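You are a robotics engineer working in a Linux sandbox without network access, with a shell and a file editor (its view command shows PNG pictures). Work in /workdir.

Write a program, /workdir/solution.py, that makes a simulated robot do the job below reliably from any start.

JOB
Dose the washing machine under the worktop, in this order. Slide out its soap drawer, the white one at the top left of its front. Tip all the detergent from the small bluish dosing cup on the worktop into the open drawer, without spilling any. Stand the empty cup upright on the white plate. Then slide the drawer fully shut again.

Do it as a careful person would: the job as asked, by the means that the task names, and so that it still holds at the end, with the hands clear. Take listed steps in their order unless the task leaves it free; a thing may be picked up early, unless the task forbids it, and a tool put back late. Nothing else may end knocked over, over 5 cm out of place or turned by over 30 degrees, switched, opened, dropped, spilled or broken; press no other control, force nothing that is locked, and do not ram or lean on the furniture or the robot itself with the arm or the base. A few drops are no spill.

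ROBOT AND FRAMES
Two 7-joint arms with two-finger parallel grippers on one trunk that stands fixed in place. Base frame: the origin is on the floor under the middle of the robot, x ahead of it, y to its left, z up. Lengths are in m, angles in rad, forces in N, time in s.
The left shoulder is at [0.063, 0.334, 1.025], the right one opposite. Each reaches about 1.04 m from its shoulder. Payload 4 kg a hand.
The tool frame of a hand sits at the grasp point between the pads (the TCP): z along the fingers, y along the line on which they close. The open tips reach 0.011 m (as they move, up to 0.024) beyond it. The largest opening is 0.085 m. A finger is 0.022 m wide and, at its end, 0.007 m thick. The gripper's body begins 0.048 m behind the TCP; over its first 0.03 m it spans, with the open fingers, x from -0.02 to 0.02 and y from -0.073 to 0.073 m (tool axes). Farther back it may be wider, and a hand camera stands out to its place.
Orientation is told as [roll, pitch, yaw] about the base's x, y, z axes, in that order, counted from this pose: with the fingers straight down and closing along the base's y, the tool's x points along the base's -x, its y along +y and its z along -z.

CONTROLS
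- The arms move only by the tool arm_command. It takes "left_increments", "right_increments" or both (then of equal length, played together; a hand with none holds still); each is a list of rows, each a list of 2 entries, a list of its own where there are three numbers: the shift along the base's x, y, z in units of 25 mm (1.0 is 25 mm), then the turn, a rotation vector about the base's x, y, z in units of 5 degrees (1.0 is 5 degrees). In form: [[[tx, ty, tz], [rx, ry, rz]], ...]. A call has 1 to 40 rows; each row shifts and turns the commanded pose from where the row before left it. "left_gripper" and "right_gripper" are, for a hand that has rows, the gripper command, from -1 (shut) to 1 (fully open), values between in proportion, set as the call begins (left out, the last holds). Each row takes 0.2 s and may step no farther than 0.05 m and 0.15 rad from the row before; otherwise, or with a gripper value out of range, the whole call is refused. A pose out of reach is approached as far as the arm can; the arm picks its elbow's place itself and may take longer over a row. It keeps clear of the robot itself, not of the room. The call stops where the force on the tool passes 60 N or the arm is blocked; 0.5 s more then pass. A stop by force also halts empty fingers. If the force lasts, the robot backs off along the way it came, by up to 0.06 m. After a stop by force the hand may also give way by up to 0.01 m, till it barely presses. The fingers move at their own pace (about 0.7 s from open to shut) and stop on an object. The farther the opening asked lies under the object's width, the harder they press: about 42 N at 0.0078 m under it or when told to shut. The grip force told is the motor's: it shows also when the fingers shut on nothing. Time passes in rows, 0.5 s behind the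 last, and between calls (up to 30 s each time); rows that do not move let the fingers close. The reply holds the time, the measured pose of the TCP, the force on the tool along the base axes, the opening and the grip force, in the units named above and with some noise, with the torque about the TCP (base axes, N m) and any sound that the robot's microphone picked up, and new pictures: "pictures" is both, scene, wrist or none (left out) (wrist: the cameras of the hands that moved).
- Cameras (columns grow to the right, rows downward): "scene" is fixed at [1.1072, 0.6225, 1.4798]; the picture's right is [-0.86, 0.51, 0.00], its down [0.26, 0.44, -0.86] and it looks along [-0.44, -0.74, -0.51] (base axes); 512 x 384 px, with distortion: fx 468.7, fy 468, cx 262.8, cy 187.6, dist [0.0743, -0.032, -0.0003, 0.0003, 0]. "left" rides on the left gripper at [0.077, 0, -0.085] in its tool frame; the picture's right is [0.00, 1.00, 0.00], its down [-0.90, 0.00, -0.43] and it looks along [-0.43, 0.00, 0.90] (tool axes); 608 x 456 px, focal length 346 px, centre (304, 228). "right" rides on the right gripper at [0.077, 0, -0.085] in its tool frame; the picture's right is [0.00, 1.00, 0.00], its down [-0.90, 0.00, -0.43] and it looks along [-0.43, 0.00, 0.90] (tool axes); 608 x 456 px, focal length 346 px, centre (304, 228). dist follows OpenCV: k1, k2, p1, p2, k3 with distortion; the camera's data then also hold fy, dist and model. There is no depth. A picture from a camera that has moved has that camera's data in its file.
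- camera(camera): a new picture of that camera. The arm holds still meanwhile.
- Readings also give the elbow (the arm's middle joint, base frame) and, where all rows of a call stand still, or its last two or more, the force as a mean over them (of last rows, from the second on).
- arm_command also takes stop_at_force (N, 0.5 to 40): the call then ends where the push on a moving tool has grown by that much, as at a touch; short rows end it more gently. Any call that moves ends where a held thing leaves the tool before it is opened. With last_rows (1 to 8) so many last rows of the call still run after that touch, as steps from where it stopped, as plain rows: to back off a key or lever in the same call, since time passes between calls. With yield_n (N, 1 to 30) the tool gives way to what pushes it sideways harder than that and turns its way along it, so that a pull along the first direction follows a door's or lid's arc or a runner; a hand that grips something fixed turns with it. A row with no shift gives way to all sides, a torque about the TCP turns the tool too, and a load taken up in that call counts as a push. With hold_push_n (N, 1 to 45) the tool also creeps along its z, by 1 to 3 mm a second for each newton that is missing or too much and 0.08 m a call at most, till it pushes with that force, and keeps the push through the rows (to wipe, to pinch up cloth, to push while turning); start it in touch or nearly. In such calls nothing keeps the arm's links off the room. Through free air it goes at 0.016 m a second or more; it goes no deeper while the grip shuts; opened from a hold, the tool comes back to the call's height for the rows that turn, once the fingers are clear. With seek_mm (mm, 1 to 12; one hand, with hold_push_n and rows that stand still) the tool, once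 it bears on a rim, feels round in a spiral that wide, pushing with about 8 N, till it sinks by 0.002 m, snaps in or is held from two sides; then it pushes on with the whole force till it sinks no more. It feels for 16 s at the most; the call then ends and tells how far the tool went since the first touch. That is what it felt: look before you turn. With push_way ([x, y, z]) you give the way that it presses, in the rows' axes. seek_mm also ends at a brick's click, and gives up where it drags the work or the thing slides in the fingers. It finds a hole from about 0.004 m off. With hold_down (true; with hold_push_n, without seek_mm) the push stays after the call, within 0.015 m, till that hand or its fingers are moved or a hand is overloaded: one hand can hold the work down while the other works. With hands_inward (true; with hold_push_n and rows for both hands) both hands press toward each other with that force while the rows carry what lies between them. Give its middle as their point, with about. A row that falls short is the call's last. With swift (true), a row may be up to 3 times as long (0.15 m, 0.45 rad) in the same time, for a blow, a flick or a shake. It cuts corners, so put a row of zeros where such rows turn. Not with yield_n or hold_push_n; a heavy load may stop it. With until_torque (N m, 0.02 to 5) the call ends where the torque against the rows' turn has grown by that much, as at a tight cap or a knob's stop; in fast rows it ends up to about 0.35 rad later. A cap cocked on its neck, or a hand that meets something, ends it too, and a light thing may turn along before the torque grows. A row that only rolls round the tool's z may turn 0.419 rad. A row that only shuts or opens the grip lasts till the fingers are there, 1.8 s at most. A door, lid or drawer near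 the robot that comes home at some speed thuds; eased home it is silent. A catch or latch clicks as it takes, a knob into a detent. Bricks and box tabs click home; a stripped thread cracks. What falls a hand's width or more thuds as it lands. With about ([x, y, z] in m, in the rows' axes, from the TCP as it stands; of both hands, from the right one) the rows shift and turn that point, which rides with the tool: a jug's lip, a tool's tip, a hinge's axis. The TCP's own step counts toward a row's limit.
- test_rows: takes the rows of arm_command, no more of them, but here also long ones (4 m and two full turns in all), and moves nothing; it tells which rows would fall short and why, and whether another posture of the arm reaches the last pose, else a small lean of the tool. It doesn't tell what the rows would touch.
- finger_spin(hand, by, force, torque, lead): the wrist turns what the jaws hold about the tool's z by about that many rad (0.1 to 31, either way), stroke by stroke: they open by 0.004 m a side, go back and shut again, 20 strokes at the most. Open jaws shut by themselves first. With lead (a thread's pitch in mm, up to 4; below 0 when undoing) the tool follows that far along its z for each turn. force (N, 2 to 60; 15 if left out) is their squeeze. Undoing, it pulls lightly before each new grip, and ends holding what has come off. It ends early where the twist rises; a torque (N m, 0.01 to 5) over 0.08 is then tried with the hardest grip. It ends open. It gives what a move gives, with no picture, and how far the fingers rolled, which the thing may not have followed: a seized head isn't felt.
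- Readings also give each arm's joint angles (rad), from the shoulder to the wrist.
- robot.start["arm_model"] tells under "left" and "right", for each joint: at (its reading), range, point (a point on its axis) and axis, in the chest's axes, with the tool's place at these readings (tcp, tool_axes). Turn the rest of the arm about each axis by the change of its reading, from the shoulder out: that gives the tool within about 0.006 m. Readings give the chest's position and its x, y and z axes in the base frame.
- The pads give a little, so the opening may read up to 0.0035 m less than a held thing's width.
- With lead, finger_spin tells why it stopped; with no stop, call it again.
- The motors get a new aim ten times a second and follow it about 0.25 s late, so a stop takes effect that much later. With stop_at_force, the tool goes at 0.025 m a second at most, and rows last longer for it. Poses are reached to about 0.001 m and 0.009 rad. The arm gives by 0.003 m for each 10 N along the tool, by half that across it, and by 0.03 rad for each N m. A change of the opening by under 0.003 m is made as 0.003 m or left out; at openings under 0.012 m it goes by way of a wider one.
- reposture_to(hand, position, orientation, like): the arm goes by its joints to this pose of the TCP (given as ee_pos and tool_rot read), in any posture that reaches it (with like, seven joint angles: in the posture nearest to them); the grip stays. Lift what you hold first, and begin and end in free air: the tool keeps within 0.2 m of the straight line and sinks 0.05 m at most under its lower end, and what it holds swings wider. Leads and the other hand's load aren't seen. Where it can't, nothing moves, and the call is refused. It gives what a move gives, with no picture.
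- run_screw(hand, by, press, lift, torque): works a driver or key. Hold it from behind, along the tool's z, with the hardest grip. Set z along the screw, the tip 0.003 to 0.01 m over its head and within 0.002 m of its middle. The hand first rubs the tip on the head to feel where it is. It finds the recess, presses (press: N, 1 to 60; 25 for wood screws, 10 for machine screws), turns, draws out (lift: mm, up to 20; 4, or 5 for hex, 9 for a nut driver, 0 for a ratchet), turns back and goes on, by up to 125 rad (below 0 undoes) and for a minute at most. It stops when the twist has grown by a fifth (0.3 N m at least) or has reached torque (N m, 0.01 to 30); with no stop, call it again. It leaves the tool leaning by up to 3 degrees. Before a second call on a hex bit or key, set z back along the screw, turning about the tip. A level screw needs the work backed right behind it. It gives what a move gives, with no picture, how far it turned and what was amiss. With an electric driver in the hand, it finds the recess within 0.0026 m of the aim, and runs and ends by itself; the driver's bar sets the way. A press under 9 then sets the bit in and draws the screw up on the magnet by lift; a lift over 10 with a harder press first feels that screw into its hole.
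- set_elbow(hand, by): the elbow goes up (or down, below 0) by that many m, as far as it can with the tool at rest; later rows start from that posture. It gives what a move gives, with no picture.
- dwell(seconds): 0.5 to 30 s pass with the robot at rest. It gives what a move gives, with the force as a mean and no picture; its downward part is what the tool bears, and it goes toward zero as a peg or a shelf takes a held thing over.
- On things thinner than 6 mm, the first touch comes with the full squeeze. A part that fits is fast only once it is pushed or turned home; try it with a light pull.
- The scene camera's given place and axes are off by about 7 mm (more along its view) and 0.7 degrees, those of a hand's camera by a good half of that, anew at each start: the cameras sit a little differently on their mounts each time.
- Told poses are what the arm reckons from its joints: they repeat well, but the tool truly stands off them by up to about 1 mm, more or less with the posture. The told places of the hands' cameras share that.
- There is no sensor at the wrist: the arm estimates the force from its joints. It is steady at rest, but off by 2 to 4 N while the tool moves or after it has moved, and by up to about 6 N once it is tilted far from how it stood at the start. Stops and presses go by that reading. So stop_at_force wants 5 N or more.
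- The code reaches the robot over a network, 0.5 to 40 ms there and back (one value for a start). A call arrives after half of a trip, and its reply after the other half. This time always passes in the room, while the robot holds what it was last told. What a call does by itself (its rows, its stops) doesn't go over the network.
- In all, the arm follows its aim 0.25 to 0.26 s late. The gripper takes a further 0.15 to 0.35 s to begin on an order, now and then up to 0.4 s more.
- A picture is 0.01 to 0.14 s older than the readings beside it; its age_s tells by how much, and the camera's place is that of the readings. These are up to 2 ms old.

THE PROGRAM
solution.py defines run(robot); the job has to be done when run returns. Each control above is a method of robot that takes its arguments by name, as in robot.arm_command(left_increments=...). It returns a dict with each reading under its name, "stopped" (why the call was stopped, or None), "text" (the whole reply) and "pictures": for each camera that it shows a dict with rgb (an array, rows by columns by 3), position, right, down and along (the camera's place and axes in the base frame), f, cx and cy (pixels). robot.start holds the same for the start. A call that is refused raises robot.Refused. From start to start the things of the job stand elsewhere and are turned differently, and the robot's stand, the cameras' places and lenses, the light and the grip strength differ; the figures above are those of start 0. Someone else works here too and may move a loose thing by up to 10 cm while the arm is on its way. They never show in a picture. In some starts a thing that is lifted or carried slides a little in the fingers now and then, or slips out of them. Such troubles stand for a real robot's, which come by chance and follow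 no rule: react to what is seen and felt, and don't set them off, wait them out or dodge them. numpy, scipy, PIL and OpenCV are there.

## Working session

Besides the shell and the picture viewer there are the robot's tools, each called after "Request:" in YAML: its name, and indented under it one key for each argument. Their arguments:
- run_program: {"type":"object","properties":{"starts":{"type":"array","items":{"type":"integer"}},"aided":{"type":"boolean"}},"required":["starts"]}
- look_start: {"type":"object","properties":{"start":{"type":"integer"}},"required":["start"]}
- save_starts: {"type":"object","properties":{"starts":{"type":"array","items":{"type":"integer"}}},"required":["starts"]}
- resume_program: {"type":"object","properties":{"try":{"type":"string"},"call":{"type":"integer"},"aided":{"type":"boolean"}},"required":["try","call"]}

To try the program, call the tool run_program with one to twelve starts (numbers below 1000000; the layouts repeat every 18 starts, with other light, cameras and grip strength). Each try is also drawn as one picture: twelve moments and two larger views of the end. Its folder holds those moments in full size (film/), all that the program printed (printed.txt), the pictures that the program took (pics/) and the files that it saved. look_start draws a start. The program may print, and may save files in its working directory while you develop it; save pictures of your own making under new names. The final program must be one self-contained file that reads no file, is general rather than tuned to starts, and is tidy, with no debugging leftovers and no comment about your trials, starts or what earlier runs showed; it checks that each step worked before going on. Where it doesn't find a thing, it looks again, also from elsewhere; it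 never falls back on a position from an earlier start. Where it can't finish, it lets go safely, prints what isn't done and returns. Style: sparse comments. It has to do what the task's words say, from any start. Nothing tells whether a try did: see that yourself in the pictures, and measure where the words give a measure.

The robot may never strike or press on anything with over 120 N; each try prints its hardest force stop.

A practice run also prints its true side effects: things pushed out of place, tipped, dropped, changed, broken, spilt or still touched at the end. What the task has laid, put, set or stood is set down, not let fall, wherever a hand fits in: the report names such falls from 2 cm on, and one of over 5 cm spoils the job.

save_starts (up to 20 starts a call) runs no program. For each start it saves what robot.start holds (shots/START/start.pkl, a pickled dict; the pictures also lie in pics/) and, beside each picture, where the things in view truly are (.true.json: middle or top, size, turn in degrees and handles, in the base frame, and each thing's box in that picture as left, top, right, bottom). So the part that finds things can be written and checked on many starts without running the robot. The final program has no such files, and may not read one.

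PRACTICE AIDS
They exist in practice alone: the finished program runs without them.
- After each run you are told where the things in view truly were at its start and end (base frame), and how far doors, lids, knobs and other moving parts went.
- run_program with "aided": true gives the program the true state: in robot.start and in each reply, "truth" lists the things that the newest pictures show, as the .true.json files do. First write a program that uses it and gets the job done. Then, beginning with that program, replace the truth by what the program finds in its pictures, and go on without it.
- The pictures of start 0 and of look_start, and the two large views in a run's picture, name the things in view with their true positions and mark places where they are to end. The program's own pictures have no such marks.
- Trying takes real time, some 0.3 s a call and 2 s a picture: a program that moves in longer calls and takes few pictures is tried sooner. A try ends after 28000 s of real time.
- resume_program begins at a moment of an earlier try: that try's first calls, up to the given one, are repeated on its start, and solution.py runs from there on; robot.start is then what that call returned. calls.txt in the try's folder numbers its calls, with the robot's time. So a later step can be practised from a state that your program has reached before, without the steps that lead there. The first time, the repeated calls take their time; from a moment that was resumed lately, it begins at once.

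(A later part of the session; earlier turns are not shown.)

```bash
cd /workdir && cat src/c_plan.py src/e_job.py
```

```text
def handle_grasp(yaw, pitch, roll, y):
    """Pose that pinches the handle from above and below, and the opening at which it bites."""
    T = aim(yaw, pitch, roll)
    along, up = T[:3, 2], T[:3, 1] * np.sign(T[2, 1])
    corner = FACE - 0.002 - 0.007 * up[0]
    gap = np.cos(pitch) * (HANDLE_THICK + (corner + 0.002) * np.tan(pitch) / np.cos(yaw))
    tip = np.array([corner - 0.011 * abs(np.sin(yaw)), y, HANDLE_Z + HANDLE_THICK / 2])
    return shift(tip - tip_reach(gap) * along - gap / 2 * up) @ T, gap


def finger_lead(T, gap):
    """How far the foremost corner of the fingers lies beyond the TCP along x."""
    return np.abs(T[0, :3]) @ [0.011, gap / 2 + 0.007, tip_reach(gap)]


def cup_grasp(spot, yaw, pitch):
    return shift(spot + GRASP_H * Z) @ aim(yaw, pitch) @ shift(-0.004 * Z)


def hover(grasp):
    """Behind and above a cup grasp, with the fingers higher than the cup."""
    return shift(ring(-0.085, 0.075, heading(grasp))) @ grasp


def foot_at(z, pose, held):
    """The tool pose raised or lowered so that the held cup's foot is at z."""
    return shift((z - (pose @ held)[2, 3]) * Z) @ pose


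def bay_middle(opening):
    return np.array([(BAY_FRONT - opening) / 2, BAY_Y, 0])


def pour_poses(upright, held, side, opening, tilts):
    """Tool poses that tip the cup toward `side` with its lip over the middle of the compartment."""
    toward = ring(1, 0, side)
    R = Rotation.from_rotvec(np.outer(tilts, np.cross(Z, toward))).as_matrix()
    foot = upright[:3, :3] @ held[:3, 3]
    lip = foot + CUP_H * Z + CUP_RIM * toward
    balls = hand_balls(2 * CUP_RIM)[:15]
    parts = np.vstack([balls[:, :3] @ upright[:3, :3].T, foot + CUP_FOOT * toward]) - lip
    under = (np.r_[balls[:, 3], 0.006] - R[:, 2] @ parts.T).max(1)
    T = np.tile(np.eye(4), (len(tilts), 1, 1))
    T[:, :3, :3] = R @ upright[:3, :3]
    T[:, :3, 3] = bay_middle(opening) - POUR_LEAD * toward - R @ lip
    T[:, 2, 3] += DRAWER_TOP + 0.014 + np.maximum.accumulate(np.maximum(under, 0.02)[::-1])[::-1]
    return T


def viewpoint(eye, target, roll):
    """Tool pose that puts the hand's camera at `eye`, looking at `target`."""
    d = np.subtract(target, eye)
    camera = shift(eye) @ aim(np.arctan2(d[1], d[0]), np.arctan2(-d[2], np.hypot(d[0], d[1])), roll)
    return camera @ turn(Y, 0.445) @ shift(-0.077, 0, 0.085)


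def heading(T):
    return np.arctan2(T[1, 2], T[0, 2])


def wrap(angle):
    return (angle + np.pi) % (2 * np.pi) - np.pi


class Plan:
    """A chain of chosen moves for one arm, with the posture and pose it ends in."""

    def __init__(self, **facts):
        self.__dict__.update(facts)

    def then(self, **facts):
        return Plan(**{**self.__dict__, **facts})


def best(plans, count, kind=lambda plan: 0, each=None):
    """The cheapest plans, with at most `each` of one kind."""
    seen, kept = {}, []
    for plan in sorted(plans, key=lambda p: p.cost):
        seen[kind(plan)] = seen.get(kind(plan), 0) + 1
        if np.isfinite(plan.cost) and seen[kind(plan)] <= (each or count):
            kept.append(plan)
    return kept[:count]


class Body:
    """The robot's readings, pictures and plain moves; poses are in the kitchen frame."""

    def __init__(self, robot):
        self.robot, self.now = robot, robot.start
        self.arms = {hand: Arm(robot.start, hand) for hand in OTHER}
        self.sight = Sight([0, 0, 0])
        self.busy = None    # the hand that last moved near something
        self.held = None    # (hand, the cup's pose in the tool frame)
        self.cup = self.plate = None    # the foot of each
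        self.opening = 0.0

    @property
    def kitchen(self):
        return self.sight.kitchen()

    def joints(self, hand):
        return np.array(self.now[hand + '_joint angles'])

    def gap(self, hand):
        return self.now[hand + '_finger_gap']

    def pose(self, hand):
        T = shift(self.now[hand + '_ee_pos'])
        T[:3, :3] = Rotation.from_euler('xyz', self.now[hand + '_tool_rot']).as_matrix()
        return np.linalg.inv(self.kitchen) @ T @ DOWN

    def cup_in_hand(self):
        hand, held = self.held
        return (self.pose(hand) @ held)[:3, 3]

    def view(self, name, picture=None):
        balls, radii = [], []
        for hand, arm in self.arms.items():
            centres, sizes, _ = Space(arm, np.eye(4), [], [], self.gap(hand)).balls(self.joints(hand)[None])
            shown = 9 if hand == name else None
            balls += [*centres[0, :shown]]
            radii += [*sizes[:shown]]
        picture = picture or self.robot.camera(camera=name)['pictures'][name]
        view = View(name, picture, np.array(balls), np.array(radii))
        view.pose = self.sight.camera(view)
        return view

    def play(self, hand, poses, **options):
        """Runs through the poses from the first of them; tells whether a stop ended the move."""
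        poses, self.busy = self.kitchen @ np.asarray(poses), hand
        rows = np.stack([np.diff(poses[:, :3, 3], axis=0) / 0.025, rotvec(poses[:-1], poses[1:]) / (5 * DEG)], 1)
        for k in range(0, len(rows), 40):
            self.now = self.robot.arm_command(**{hand + '_increments': rows[k:k + 40].tolist()}, **options)
            if self.held and self.gap(self.held[0]) < CUP_SQUEEZE + 0.0025:
                self.cup, self.held = np.r_[self.cup_in_hand()[:2], TOP], None
                raise Failed('the cup slipped out of the fingers')
            if self.now['stopped']:
                return True
        return False

    def at(self, hand, goal):
        here = self.pose(hand)
        return np.linalg.norm(here[:3, 3] - goal[:3, 3]) < 0.008 and np.linalg.norm(rotvec(here, goal)) < 0.06

    def move(self, hand, goal, speed=0.12):
        """A smooth straight move through free air."""
        start = self.pose(hand)
        length = max(np.linalg.norm(goal[:3, 3] - start[:3, 3]), 0.25 * np.linalg.norm(rotvec(start, goal)))
        t = np.linspace(0, 1, int(1.5 * length / (0.2 * speed)) + 3)
        self.play(hand, between(start, goal, t * t * (3 - 2 * t)))
        if not self.at(hand, goal):
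            raise Failed(f'the {hand} hand did not get where it was sent')

    def slide(self, hand, by, step, **options):
        """A shift from the commanded pose, for moves in contact."""
        parts = np.linspace(0, 1, int(np.linalg.norm(by) / step) + 2)
        return self.play(hand, [shift(part * by) for part in parts], **options)

    def touch(self, hand, way, length, force):
        """Feels along a way; tells whether the hand was stopped twice in the same place."""
        start, last = self.pose(hand)[:3, 3], -1
        for _ in range(5):
            if not self.slide(hand, (length - max(last, 0)) * way, 0.001, stop_at_force=force):
                break
            gone = (self.pose(hand)[:3, 3] - start) @ way
            if gone < last + 0.002:
                return True
            last = gone
        return False

    def grip(self, hand, gap):
        self.now = self.robot.arm_command(**{hand + '_increments': [[[0, 0, 0], [0, 0, 0]]],
                                             hand + '_gripper': 2 * min(gap, WIDE) / WIDE - 1})

    def withdraw(self):
        """Opens the empty hand that worked last and draws it back, then up."""
        hand = self.busy
        if hand and not self.held:
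            self.grip(hand, self.gap(hand) + 0.03)
            self.slide(hand, -0.07 * ring(1, 0, heading(self.pose(hand))), 0.005, stop_at_force=15)
            self.slide(hand, 0.07 * Z, 0.005, stop_at_force=15)
            self.busy = None


class Planner(Body):
    """Chooses hands, grasps and ways for the things as they are known to stand."""

    def shoulder(self, hand):
        return apply(np.linalg.inv(self.kitchen), self.arms[hand].shoulder)

    def bearing(self, hand, spot):
        return np.arctan2(*(spot - self.shoulder(hand))[1::-1])

    def space(self, hand, *, cup=True, drawer=True, transit=False, **hand_state):
        boxes = [*ROOM]
        if drawer and self.opening > 0.005:
            boxes.append([FACE - self.opening, 0.1, -0.105, 0.105, 0.728, DRAWER_TOP])
        if drawer:
            boxes.append([-0.002 - self.opening, 0.1, -0.06, 0.06, 0.742, 0.765])
        if transit:
            boxes += [[0.02, 0.7, -3, 3, 0, TOP + CUP_H], [-3, 3, -3, 3, 0, 0.55]]
        for spot, r, top in [(self.plate, PLATE_R, PLATE_RIM),
                             (self.cup if cup else None, CUP_RIM + 0.015, TOP + 0.08)]:
            if spot is not None:
                boxes += [[spot[0] - a, spot[0] + a, spot[1] - b, spot[1] + b, 0, top]
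                          for a, b in r * np.array([[1, 0.55], [0.55, 1], [0.8, 0.8]])]
        other = self.arms[OTHER[hand]]
        rods = [(other.shoulder - 0.3 * Z, other.shoulder + 0.3 * Z, 0.08)]
        if transit:
            T, joints, _ = other.forward(self.joints(other.name)[None])
            chain = [other.shoulder, joints[0, 3], joints[0, 5], T[0, :3, 3]]
            rods += [(a, b, 0.09) for a, b in zip(chain, chain[1:])]
        return Space(self.arms[hand], self.kitchen, np.array(boxes), rods, **hand_state)

    def begin(self, hand, options, gap=WIDE, tries=12):
        """Plans that start at the `pose` of each option, one for every posture that reaches it."""
        near, goals = self.joints(hand), self.kitchen @ np.array([option['pose'] for option in options])
        index, postures = self.arms[hand].postures(goals, near, tries)
        strain = self.space(hand, gap=gap).strain(postures) if len(index) else []
        return [Plan(**options[i], hand=hand, gap=gap, q=q, first=q, sweep=[q], entry=options[i]['pose']).then(
            cost=options[i]['cost'] + s + 0.08 * np.abs(q - near) @ JOINT_WEIGHT)
            for i, q, s in zip(index, postures, strain) if np.isfinite(s)]

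    def holding(self):
        """The plan that starts where the hand with the cup is."""
        hand, held = self.held
        q = self.joints(hand)
        return [Plan(hand=hand, held=held, q=q, first=q, sweep=[q], pose=self.pose(hand), cost=0)]

    def extend(self, plans, space, options):
        """Carries each plan on along each of the paths that `options` gives for it."""
        tries = [(plan, option) for plan in plans for option in options(plan)]
        if not tries:
            return []
        q, strain = space.trace(np.array([plan.q for plan, _ in tries]),
                                self.kitchen @ np.array([option['path'] for _, option in tries]))
        return [plan.then(**option).then(q=q[k], sweep=plan.sweep + [q[k]], pose=option['path'][-1],
                                         cost=plan.cost + strain[k] + option.get('cost', 0))
                for k, (plan, option) in enumerate(tries) if np.isfinite(strain[k])]

    def pull_plans(self, hand):
        options = []
        for yaw, pitch, roll, y in itertools.product([0, 15, -15, 30, -30, 42, -42, 54, -54], [0, 10, 18, 24],
                                                     [90, -90], [0, 0.03, -0.03]):
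            grasp, bite = handle_grasp(yaw * DEG, pitch * DEG, roll * DEG, y)
            options.append(dict(pose=shift(-0.07, 0, 0.02) @ grasp, grasp=grasp, bite=bite,
                                cost=(bite - 0.02) ** 2 * 5e3 + (yaw / 70) ** 2 + 8 * abs(y)))

        def paths(plan):
            out = shift(-PULL - 0.03, 0, 0) @ plan.grasp
            yield dict(path=np.concatenate([[shift(-0.04 * X) @ plan.grasp, plan.grasp],
                                            line(plan.grasp, out, 5), line(out, shift(0.1 * Z) @ out, 2)]))
        space = self.space(hand, drawer=False, gap=0.05, pads=False)
        return self.extend(self.begin(hand, options, 0.05), space, paths)

    def push_plans(self, hand):
        options = []
        for yaw, pitch, roll, y in itertools.product([0, 20, -20, 38, -38, 52, -52], [15, 28, 40],
                                                     [0, 90, -90, 180], [0, 0.04, -0.04]):
            T = aim(yaw * DEG, pitch * DEG, roll * DEG)
            home = shift(FACE - finger_lead(T, 0), y, 0.797 - tip_reach(0) * T[2, 2]) @ T
            options.append(dict(pose=shift(-self.opening - 0.035, 0, 0.08) @ home, home=home,
                                cost=(yaw / 45) ** 2 + (pitch / 50) ** 2 + 8 * abs(y)))

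        def paths(plan):
            low = shift(-0.08 * Z) @ plan.pose
            yield dict(path=np.concatenate([line(plan.pose, low, 2), line(low, plan.home, 5),
                                            [shift(-0.12 * X) @ plan.home]]))
        return self.extend(self.begin(hand, options, 0), self.space(hand, drawer=False, gap=0, pads=False), paths)

    def grasp_plans(self, hand):
        options = []
        for yaw, pitch in itertools.product([*HEADINGS, self.bearing(hand, self.cup)], [22, 28, 36, 46]):
            grasp = cup_grasp(self.cup, yaw, pitch * DEG)
            options.append(dict(pose=hover(grasp), grasp=grasp, held=np.linalg.inv(grasp) @ shift(self.cup),
                                cost=abs(pitch - 26) / 60))

        def paths(plan):
            up = foot_at(CARRY_Z, plan.grasp, plan.held)
            yield dict(path=np.concatenate([line(plan.pose, plan.grasp, 3), line(plan.grasp, up, 2)]))
        plans = self.extend(self.begin(hand, options), self.space(hand, cup=False), paths)
        return best(plans, 60, lambda p: id(p.grasp), 3)

    def carries(self, plan, spot, yaws):
        """Level ways for the held cup to above a spot, and the turn that each takes."""
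        for spin in wrap(np.array(yaws) - heading(plan.pose)):
            if abs(spin) < 150 * DEG:
                end = foot_at(CARRY_Z, turn(Z, spin) @ plan.pose, plan.held)
                end[:2, 3] = (spot - end[:3, :3] @ plan.held[:3, 3])[:2]
                yield line(plan.pose, end, 10), abs(spin)

    def pour_plans(self, plans):
        if not plans:
            return []
        hand, bay = plans[0].hand, bay_middle(self.opening)
        space = self.space(hand, cup=False, gap=2 * CUP_RIM, held=plans[0].held)

        def carries(plan):
            for path, spin in self.carries(plan, bay, [*HEADINGS, self.bearing(hand, bay)]):
                yield dict(path=path, over_bay=path[-1], cost=0.15 * spin)

        def pours(plan):
            for side in np.array([90, -90, 68, -68, 45, -45, 110, -110]) * DEG:
                toward = heading(plan.pose) + side
                path = pour_poses(plan.pose, plan.held, toward, self.opening, np.linspace(0, FULL_TILT, 10))
                yield dict(path=np.concatenate([line(plan.pose, path[0], 3), path[1:]]), toward=toward,
                           cost=0.6 * abs(abs(side) - 80 * DEG) + 15 * (path[-1, 2, 3] - TOP), poised=plan.q)
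        plans = best(self.extend(plans, space, carries), 150, lambda p: id(p.first), 5)
        plans = best(self.extend(plans, space, pours), 60, lambda p: id(p.first), 4)
        return [plan.then(q=plan.poised, pose=plan.over_bay) for plan in plans]

    def place_plans(self, plans, spot):
        """Ways to stand the cup on a spot, or a little short of it where the arm ends."""
        if not plans:
            return []
        hand = plans[0].hand
        away = self.bearing(hand, spot)

        def paths(plan):
            for short in [0, 0.009, 0.018, 0.035, 0.06]:
                yaws = [away] if short else [*HEADINGS, away]
                for path, spin in self.carries(plan, spot - ring(short, 0, away), yaws):
                    down = foot_at(spot[2] + 0.003, path[-1], plan.held)
                    yield dict(path=np.concatenate([path, line(path[-1], down, 2), line(down, hover(down), 3)]),
                               over_spot=path[-1], cost=0.15 * spin + 60 * short + 10 * (short > 0.02))
        return best(self.extend(plans, self.space(hand, cup=False), paths), 20, lambda p: id(p.first), 1)

    def free_spots(self):
        """Places on the worktop well clear of the plate, first those that both hands reach best."""
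        spots = [np.array([x, y, TOP]) for x in (0.12, 0.2) for y in np.arange(-0.35, 0.5, 0.07)]
        return sorted((spot for spot in spots if apart(spot, self.plate) > 0.23),
                      key=lambda spot: max(apart(spot, self.shoulder(hand)) for hand in self.arms))

    def travel(self, hand, goal, pose=None):
        """Goes to a posture by the joints; False if no free way is found."""
        arm = self.arms[hand]
        corners = self.space(hand, transit=True, gap=self.gap(hand)).route(self.joints(hand), goal)
        for corner in corners or []:
            start = self.joints(hand)
            pieces = int((np.abs(corner - start) * [1, 1, 1, 1, 1, 1, 0.4]).max() / 0.7) + 1
            for q in np.linspace(start, corner, pieces + 1)[1:]:
                last = pose is not None and np.allclose(q, goal)
                T = (self.kitchen @ pose if last else arm.forward(q[None])[0][0]) @ DOWN
                try:
                    self.now = self.robot.reposture_to(
                        hand=hand, position=T[:3, 3].tolist(), like=q.tolist(),
                        orientation=Rotation.from_matrix(T[:3, :3]).as_euler('xyz').tolist())
                except self.robot.Refused:
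                    return False
                if self.now['stopped']:
                    raise Failed(f'the {hand} arm was stopped on its way')
                if np.abs(self.joints(hand) - q).max() > 0.6:
                    return False
        return corners is not None

    def make_room(self, plan):
        """Swings the idle arm away from where the plan takes the other."""
        hand = OTHER[plan.hand]
        space, now = self.space(hand, transit=True), self.joints(hand)
        sweep = np.linspace(plan.sweep, plan.sweep[1:] + [plan.q], 3, False).reshape(-1, 7)
        swept, swept_radii, _ = self.space(plan.hand).balls(sweep)
        rests = np.array([now] + [[swing, lean, 0, 1.6, 0, 1.5 - lean, np.clip(now[6], -2.5, 2.5)]
                                  for swing in np.arange(-2.6, 2.7, 0.2) for lean in (0, -0.25)])
        balls, radii, _ = space.balls(rests)
        room = np.linalg.norm(balls[:, :, None, None] - swept, axis=-1) - radii[:, None, None] - swept_radii
        cost = 20 * np.maximum(0.16 - room.min((1, 2, 3)), 0) + 0.3 * np.abs(rests - now) @ JOINT_WEIGHT
        cost[1:] += np.where(space.clearance(rests[1:]) < 0.035, np.inf, 0.4)
        for k in np.argsort(cost)[:6]:
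            if k == 0 or (np.isfinite(cost[k]) and self.travel(hand, rests[k])):
                return

    def enter(self, plans, what):
        """Brings a hand to the start of the best plan that it can get to."""
        self.busy = None
        for plan in best(plans, 8, lambda p: id(p.first), 1):
            self.make_room(plan)
            if abs(self.gap(plan.hand) - plan.gap) > 0.004:
                self.grip(plan.hand, plan.gap)
            if self.travel(plan.hand, plan.first, plan.entry):
                return plan
        raise Failed(f'found no way to {what}')

    def look_at(self, target, eyes, onward=None):
        """A picture of the target from one of the given places, if asked on the way to a plan's start."""
        options = [dict(pose=viewpoint(eye, target, roll * DEG), cost=0.1 * k)
                   for k, eye in enumerate(eyes) for roll in range(0, 360, 30)]
        plans = []
        for hand in [onward.hand] if onward else self.arms:
            space, ends = self.space(hand, transit=True), [self.joints(hand)] + ([onward.first] if onward else [])
            for plan in self.begin(hand, options, tries=8):
                room = space.clearance(plan.q[None])[0]
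                plan.cost += 0.2 * (np.abs(plan.q - ends) @ JOINT_WEIGHT).sum() + 40 * max(0.05 - room, 0)
                plans += [plan] * bool(room > 0.01)
        return self.view(self.enter(plans, 'a place to look from').hand)
```

```bash
cd /workdir && cat src/f_steps.py
```

```text
class Job(Planner):
    def __init__(self, robot):
        super().__init__(robot)
        self.full = True
        self.level = None   # height of the detergent in the cup
        self.bites = []     # handle grasps already tried

    def survey(self):
        """Finds the machine roughly from where the hands are, then exactly from close by."""
        views = [self.view(name, self.robot.start['pictures'][name]) for name in CAMERAS]
        homes = {hand: self.pose(hand) for hand in self.arms}
        place, evidence = guess_kitchen(views)
        for axis in (-Y, Y, X, -X):
            if evidence < 15:
                for hand, home in homes.items():
                    self.move(hand, shift(home[:3, 3]) @ turn(axis, 20 * DEG) @ shift(-home[:3, 3]) @ home)
                    views.append(self.view(hand))
                    self.move(hand, home)
                place, evidence = guess_kitchen(views)
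        if place is None:
            raise Failed('the washing machine is not in sight')
        for side in (-0.05, -0.18, 0.06):
            self.sight = Sight(place)
            onward = best([plan for hand in self.arms for plan in self.pull_plans(hand)], 1)
            for plan in onward:
                self.make_room(plan)
            eyes = [(x, side + y, z) for x, z in [(-0.26, 0.95), (-0.26, 1.03), (-0.2, 1.03)] for y in (0, 0.1, -0.1)]
            if self.sight.add([self.look_at((FACE, -0.05, 0.77), eyes, *onward)], [0.045, 0.015, 0.006]) >= 6:
                self.sight.add(views, [0.02, 0.01])
                views[0].pose = self.sight.camera(views[0])
                self.spot_cup(views[0])
                self.spot_plate(views[0])
                return
        raise Failed('the soap drawer cannot be made out')

    def spot_cup(self, view, exact=False):
        """Notes where the picture shows the cup; tells whether it does."""
        score, blob = find_detergent(view) if self.full else (0, None)
        blob = blob if score > 0.2 else None
        if view.name != 'scene':
            for near, span, least in [(self.cup, 0.02, 0.5), (blob, 0.03, 0.42), (self.cup, 0.12, 0.42)]:
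                score, spot = (0, None) if near is None else find_glass(view, near, span)
                if score > least:
                    self.cup = spot
                    return True
        if blob is not None:
            self.cup = blob
        return blob is not None and not exact

    def spot_plate(self, view):
        score, spot = find_plate(view)
        found = score > 0.5 or (score > 0.35 and self.plate is not None and apart(spot, self.plate) < 0.045)
        if found:
            self.plate = spot
        return found

    def search(self, spot, last, what):
        """Looks for a thing with the fixed camera, then with a hand from places along the worktop."""
        if spot(self.view('scene')):
            return
        targets = [] if last is None else [last]
        for target in targets + [np.array([0.22, y, TOP]) for y in (0, -0.25, 0.25, 0.5)]:
            eyes = [target + ring(-back, up, yaw * DEG)
                    for back, up in [(0.2, 0.3), (0.32, 0.32)] for yaw in (0, 35, -35, 65, -65)]
            with contextlib.suppress(Failed):
                if spot(self.look_at(target, eyes)) or spot(self.view('scene')):
                    return
        raise Failed(f'the {what} is nowhere to be seen')

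    def open_drawer(self):
        if self.opening > 0.003:
            self.shut_drawer()
        plans = [plan for hand in self.arms for plan in self.pull_plans(hand)]
        plan = self.enter([p for p in plans if p.bite not in self.bites] or plans, 'the drawer')
        hand = plan.hand
        self.bites.append(plan.bite)
        self.sight.add([self.view(hand)], [0.008, 0.004])
        self.grip(hand, plan.bite + 0.018)
        self.move(hand, shift(-0.035 * X) @ plan.grasp)
        self.move(hand, shift(-0.011 * X) @ plan.grasp, 0.06)
        felt = self.slide(hand, 0.022 * X, 0.0012, stop_at_force=7)
        tip = self.pose(hand)[:3, 3] + finger_lead(self.pose(hand), self.gap(hand)) * X
        if not felt or abs(tip[0] - FACE) > 0.009:
            raise Failed('felt no drawer front where it was seen')
        self.sight.touches.append(apply(self.kitchen, tip))
        self.sight.fit(2)
        self.play(hand, [self.pose(hand), plan.grasp])
        self.grip(hand, 0)
        start, gripped = self.pose(hand)[0, 3], self.gap(hand)
        if not -0.012 < gripped - plan.bite < 0.01:
            raise Failed('the fingers missed the handle')
        for part in (0.11, 0.28, 0.305, 0.305):
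            stopped = self.slide(hand, -part * PULL * X, 0.008)
            self.opening = start - self.pose(hand)[0, 3]
            if stopped or self.gap(hand) < gripped - 0.006:
                raise Failed('the handle did not stay in the fingers')
        if self.opening < PULL - 0.01:
            raise Failed('the drawer is not far enough out')
        self.grip(hand, plan.bite + 0.02)
        self.slide(hand, -0.032 * X, 0.01)
        self.slide(hand, 0.1 * Z, 0.015)

    def pick_cup(self):
        scene = self.view('scene')
        self.spot_cup(scene)
        if not self.spot_plate(scene) and self.plate is None:
            self.search(self.spot_plate, None, 'plate')
        if self.cup is None:
            self.search(self.spot_cup, None, 'cup')
        for _ in range(6):
            ways = [self.grasp_plans(hand) for hand in self.arms]
            ways = [self.pour_plans(way) for way in ways] if self.full else ways
            plans = [plan for way in ways for plan in self.place_plans(way, self.plate)]
            if self.take_cup(self.enter(plans or sum(ways, []), 'the cup')):
                return
        raise Failed('could not take hold of the cup')

    def take_cup(self, plan):
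        """Closes in on the cup, looking again on the way; False if it is not where the plan has it."""
        hand, planned = plan.hand, self.cup
        for part, slack in [(0.45, 0.02), (1, 0.012)]:
            aimed = self.cup
            seen = self.spot_cup(self.view(hand), exact=True)
            if not seen or apart(self.cup, aimed) > slack:
                self.move(hand, plan.entry)
                if self.cup is aimed:
                    self.search(self.spot_cup, aimed, 'cup')
                return False
            grasp = shift(self.cup - planned) @ plan.grasp
            self.move(hand, between(hover(grasp), grasp, [part])[0], 0.08)
        aimed = self.cup
        if not self.spot_cup(self.view(hand), exact=True) or apart(self.cup, aimed) < 0.01:
            self.grip(hand, CUP_SQUEEZE)
            if 2 * CUP_FOOT - 0.003 < self.gap(hand) < 2 * CUP_RIM + 0.004:
                self.held = hand, plan.held
                self.level = self.measure_level()
                return True
            self.grip(hand, WIDE)
        self.move(hand, hover(grasp), 0.08)
        return False

    def measure_level(self):
        return find_level(self.view(self.held[0]), self.cup_in_hand())

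    def follow_slide(self):
        """Tells from the detergent's surface how far the cup has slid in the fingers, and allows for it."""
        hand, held = self.held
        level = None if self.level is None else self.measure_level()
        if level is not None and abs(level - self.level) > 0.002:
            self.held = hand, held @ shift(np.clip(level - self.level, -0.02, 0.02) * Z)
        if self.pose(hand)[2, 3] - self.cup_in_hand()[2] > CUP_H - 0.008:
            self.put_aside()
            raise Failed('the cup slid too far in the fingers')

    def lift(self):
        """Brings the held cup upright to carrying height."""
        hand, held = self.held
        here, grasp = self.pose(hand), np.linalg.inv(held)
        goal = foot_at(CARRY_Z, turn(Z, heading(here) - heading(grasp)) @ grasp, held)
        goal[:2, 3] = here[:2, 3]
        if not self.at(hand, goal):
            self.move(hand, goal, 0.06)

    def carry_to(self, spots):
        """Brings the held cup above the first of the spots that it reaches; tells whether there is one."""
        self.lift()
        for spot in spots:
            for plan in self.place_plans(self.holding(), spot):
                self.move(plan.hand, plan.over_spot, 0.1)
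                return True
        return False

    def lower(self, z):
        hand, held = self.held
        self.move(hand, foot_at(z + 0.022, self.pose(hand), held), 0.08)

    def feel_down(self):
        if not self.touch(self.held[0], -Z, 0.045, 6):
            raise Failed('felt nothing under the cup')

    def let_go(self, z):
        hand = self.held[0]
        self.cup, self.held = np.r_[self.cup_in_hand()[:2], z], None
        self.grip(hand, WIDE)
        self.move(hand, hover(self.pose(hand)), 0.08)

    def put_aside(self):
        if not self.carry_to(self.free_spots()):
            raise Failed('found no place to set the cup down')
        self.lower(TOP)
        self.feel_down()
        self.let_go(TOP)

    def dose(self):
        if not self.held:
            self.pick_cup()
        self.lift()
        self.follow_slide()
        self.lift()
        pours = self.pour_plans(self.holding())
        plans = self.place_plans(pours, self.plate) or pours
        if not plans:
            self.put_aside()
            raise Failed('cannot bring the cup over the drawer')
        self.move(plans[0].hand, plans[0].over_bay, 0.09)
        self.follow_slide()
        self.pour(plans[0])
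        self.spot_plate(self.view('scene'))
        if not self.carry_to([self.plate, *self.free_spots()]):
            raise Failed('cannot bring the cup back over the worktop')
        self.full = self.measure_level() is not None
        if self.full:
            raise Failed('detergent is left in the cup')

    def pour(self, plan):
        hand, held = self.held
        tilts = np.r_[0, 1, 3:24:3, 24:96:1.5, 96:121:3] * DEG
        path = pour_poses(plan.over_bay, held, plan.toward, self.opening, tilts)
        self.move(hand, path[0], 0.07)
        self.level = None
        self.play(hand, path)
        self.now = self.robot.dwell(seconds=5)
        reached = np.argmin(np.linalg.norm(rotvec(self.pose(hand), path), axis=1))
        self.play(hand, [self.pose(hand), *path[reached:0:-2], path[0]])
        self.move(hand, plan.over_bay)
        if tilts[reached] < FULL_TILT - 8 * DEG:
            raise Failed('the cup could not be tipped far enough')

    def plate_stays(self, aimed, slack):
        """Whether the plate is still where the held cup is being taken; if not, finds it anew."""
        hand = self.held[0]
        if self.spot_plate(self.view(hand)):
            return apart(self.plate, aimed) < slack
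        if self.spot_plate(self.view('scene')) and apart(self.plate, aimed) > 0.045:
            return False
        for side in np.array([0, 50, -50]) * DEG:
            self.carry_to([aimed - ring(0.14, 0, self.bearing(hand, aimed) + side)])
            if self.spot_plate(self.view(hand)) or self.spot_plate(self.view('scene')):
                return False
        self.put_aside()
        self.search(self.spot_plate, aimed, 'plate')
        raise Failed('lost sight of the plate')

    def stand_cup(self):
        if not self.held:
            self.pick_cup()
        hand = self.held[0]
        for _ in range(7):
            aimed = self.plate
            carried = self.carry_to([aimed])
            if carried and not self.plate_stays(aimed, 0.01):
                continue
            if not carried or apart(self.cup_in_hand(), aimed) > 0.022:
                self.put_aside()
                raise Failed('cannot reach the middle of the plate')
            self.lower(PLATE_WELL)
            if not self.plate_stays(aimed, 0.016):
                continue
            self.feel_down()
            if self.plate_stays(aimed, 0.018):
                self.let_go(PLATE_WELL)
                return self.check_stands(hand)
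        raise Failed('the plate is not where the cup comes down')

    def check_stands(self, hand):
        for step in (0.05 * Z, -0.03 * ring(1, 0, heading(self.pose(hand)))):
            view = self.view(hand)
            stands = self.spot_plate(view) and self.spot_cup(view, exact=True) and apart(self.cup, self.plate) < 0.035
            self.slide(hand, step, 0.015)
            if stands:
                return
        raise Failed('the cup is not seen standing on the plate')

    def shut_drawer(self):
        plan = self.enter([p for hand in self.arms for p in self.push_plans(hand)], 'the drawer front')
        hand = plan.hand
        self.move(hand, shift(-0.08 * Z) @ plan.entry)
        self.move(hand, shift(-0.012 * X) @ plan.home, 0.05)
        home = self.touch(hand, X, 0.026, 10)
        self.opening = max(plan.home[0, 3] - self.pose(hand)[0, 3], 0)
        self.slide(hand, -0.12 * X, 0.015)
        if not home or self.opening > 0.004:
            raise Failed('the drawer does not go home')
        self.opening = 0.0

    def attempt(self, step, tries=4):
        for left in reversed(range(tries)):
            try:
                return step()
            except Failed as trouble:
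                if not left:
                    raise
                print(f'Trying again: {trouble}.')
                self.withdraw()


def run(robot):
    job = Job(robot)
    steps = [('open the drawer', job.open_drawer), ('pour the detergent', job.dose),
             ('stand the cup on the plate', job.stand_cup), ('shut the drawer', job.shut_drawer)]
    try:
        job.survey()
        while steps:
            job.attempt(steps[0][1])
            del steps[0]
        print('Done.')
    except (Failed, robot.Refused) as trouble:
        with contextlib.suppress(Failed, robot.Refused):
            job.put_aside() if job.held else job.withdraw()
        print(f'Stopped: {trouble}. Not done: {", ".join(name for name, _ in steps)}.')
```

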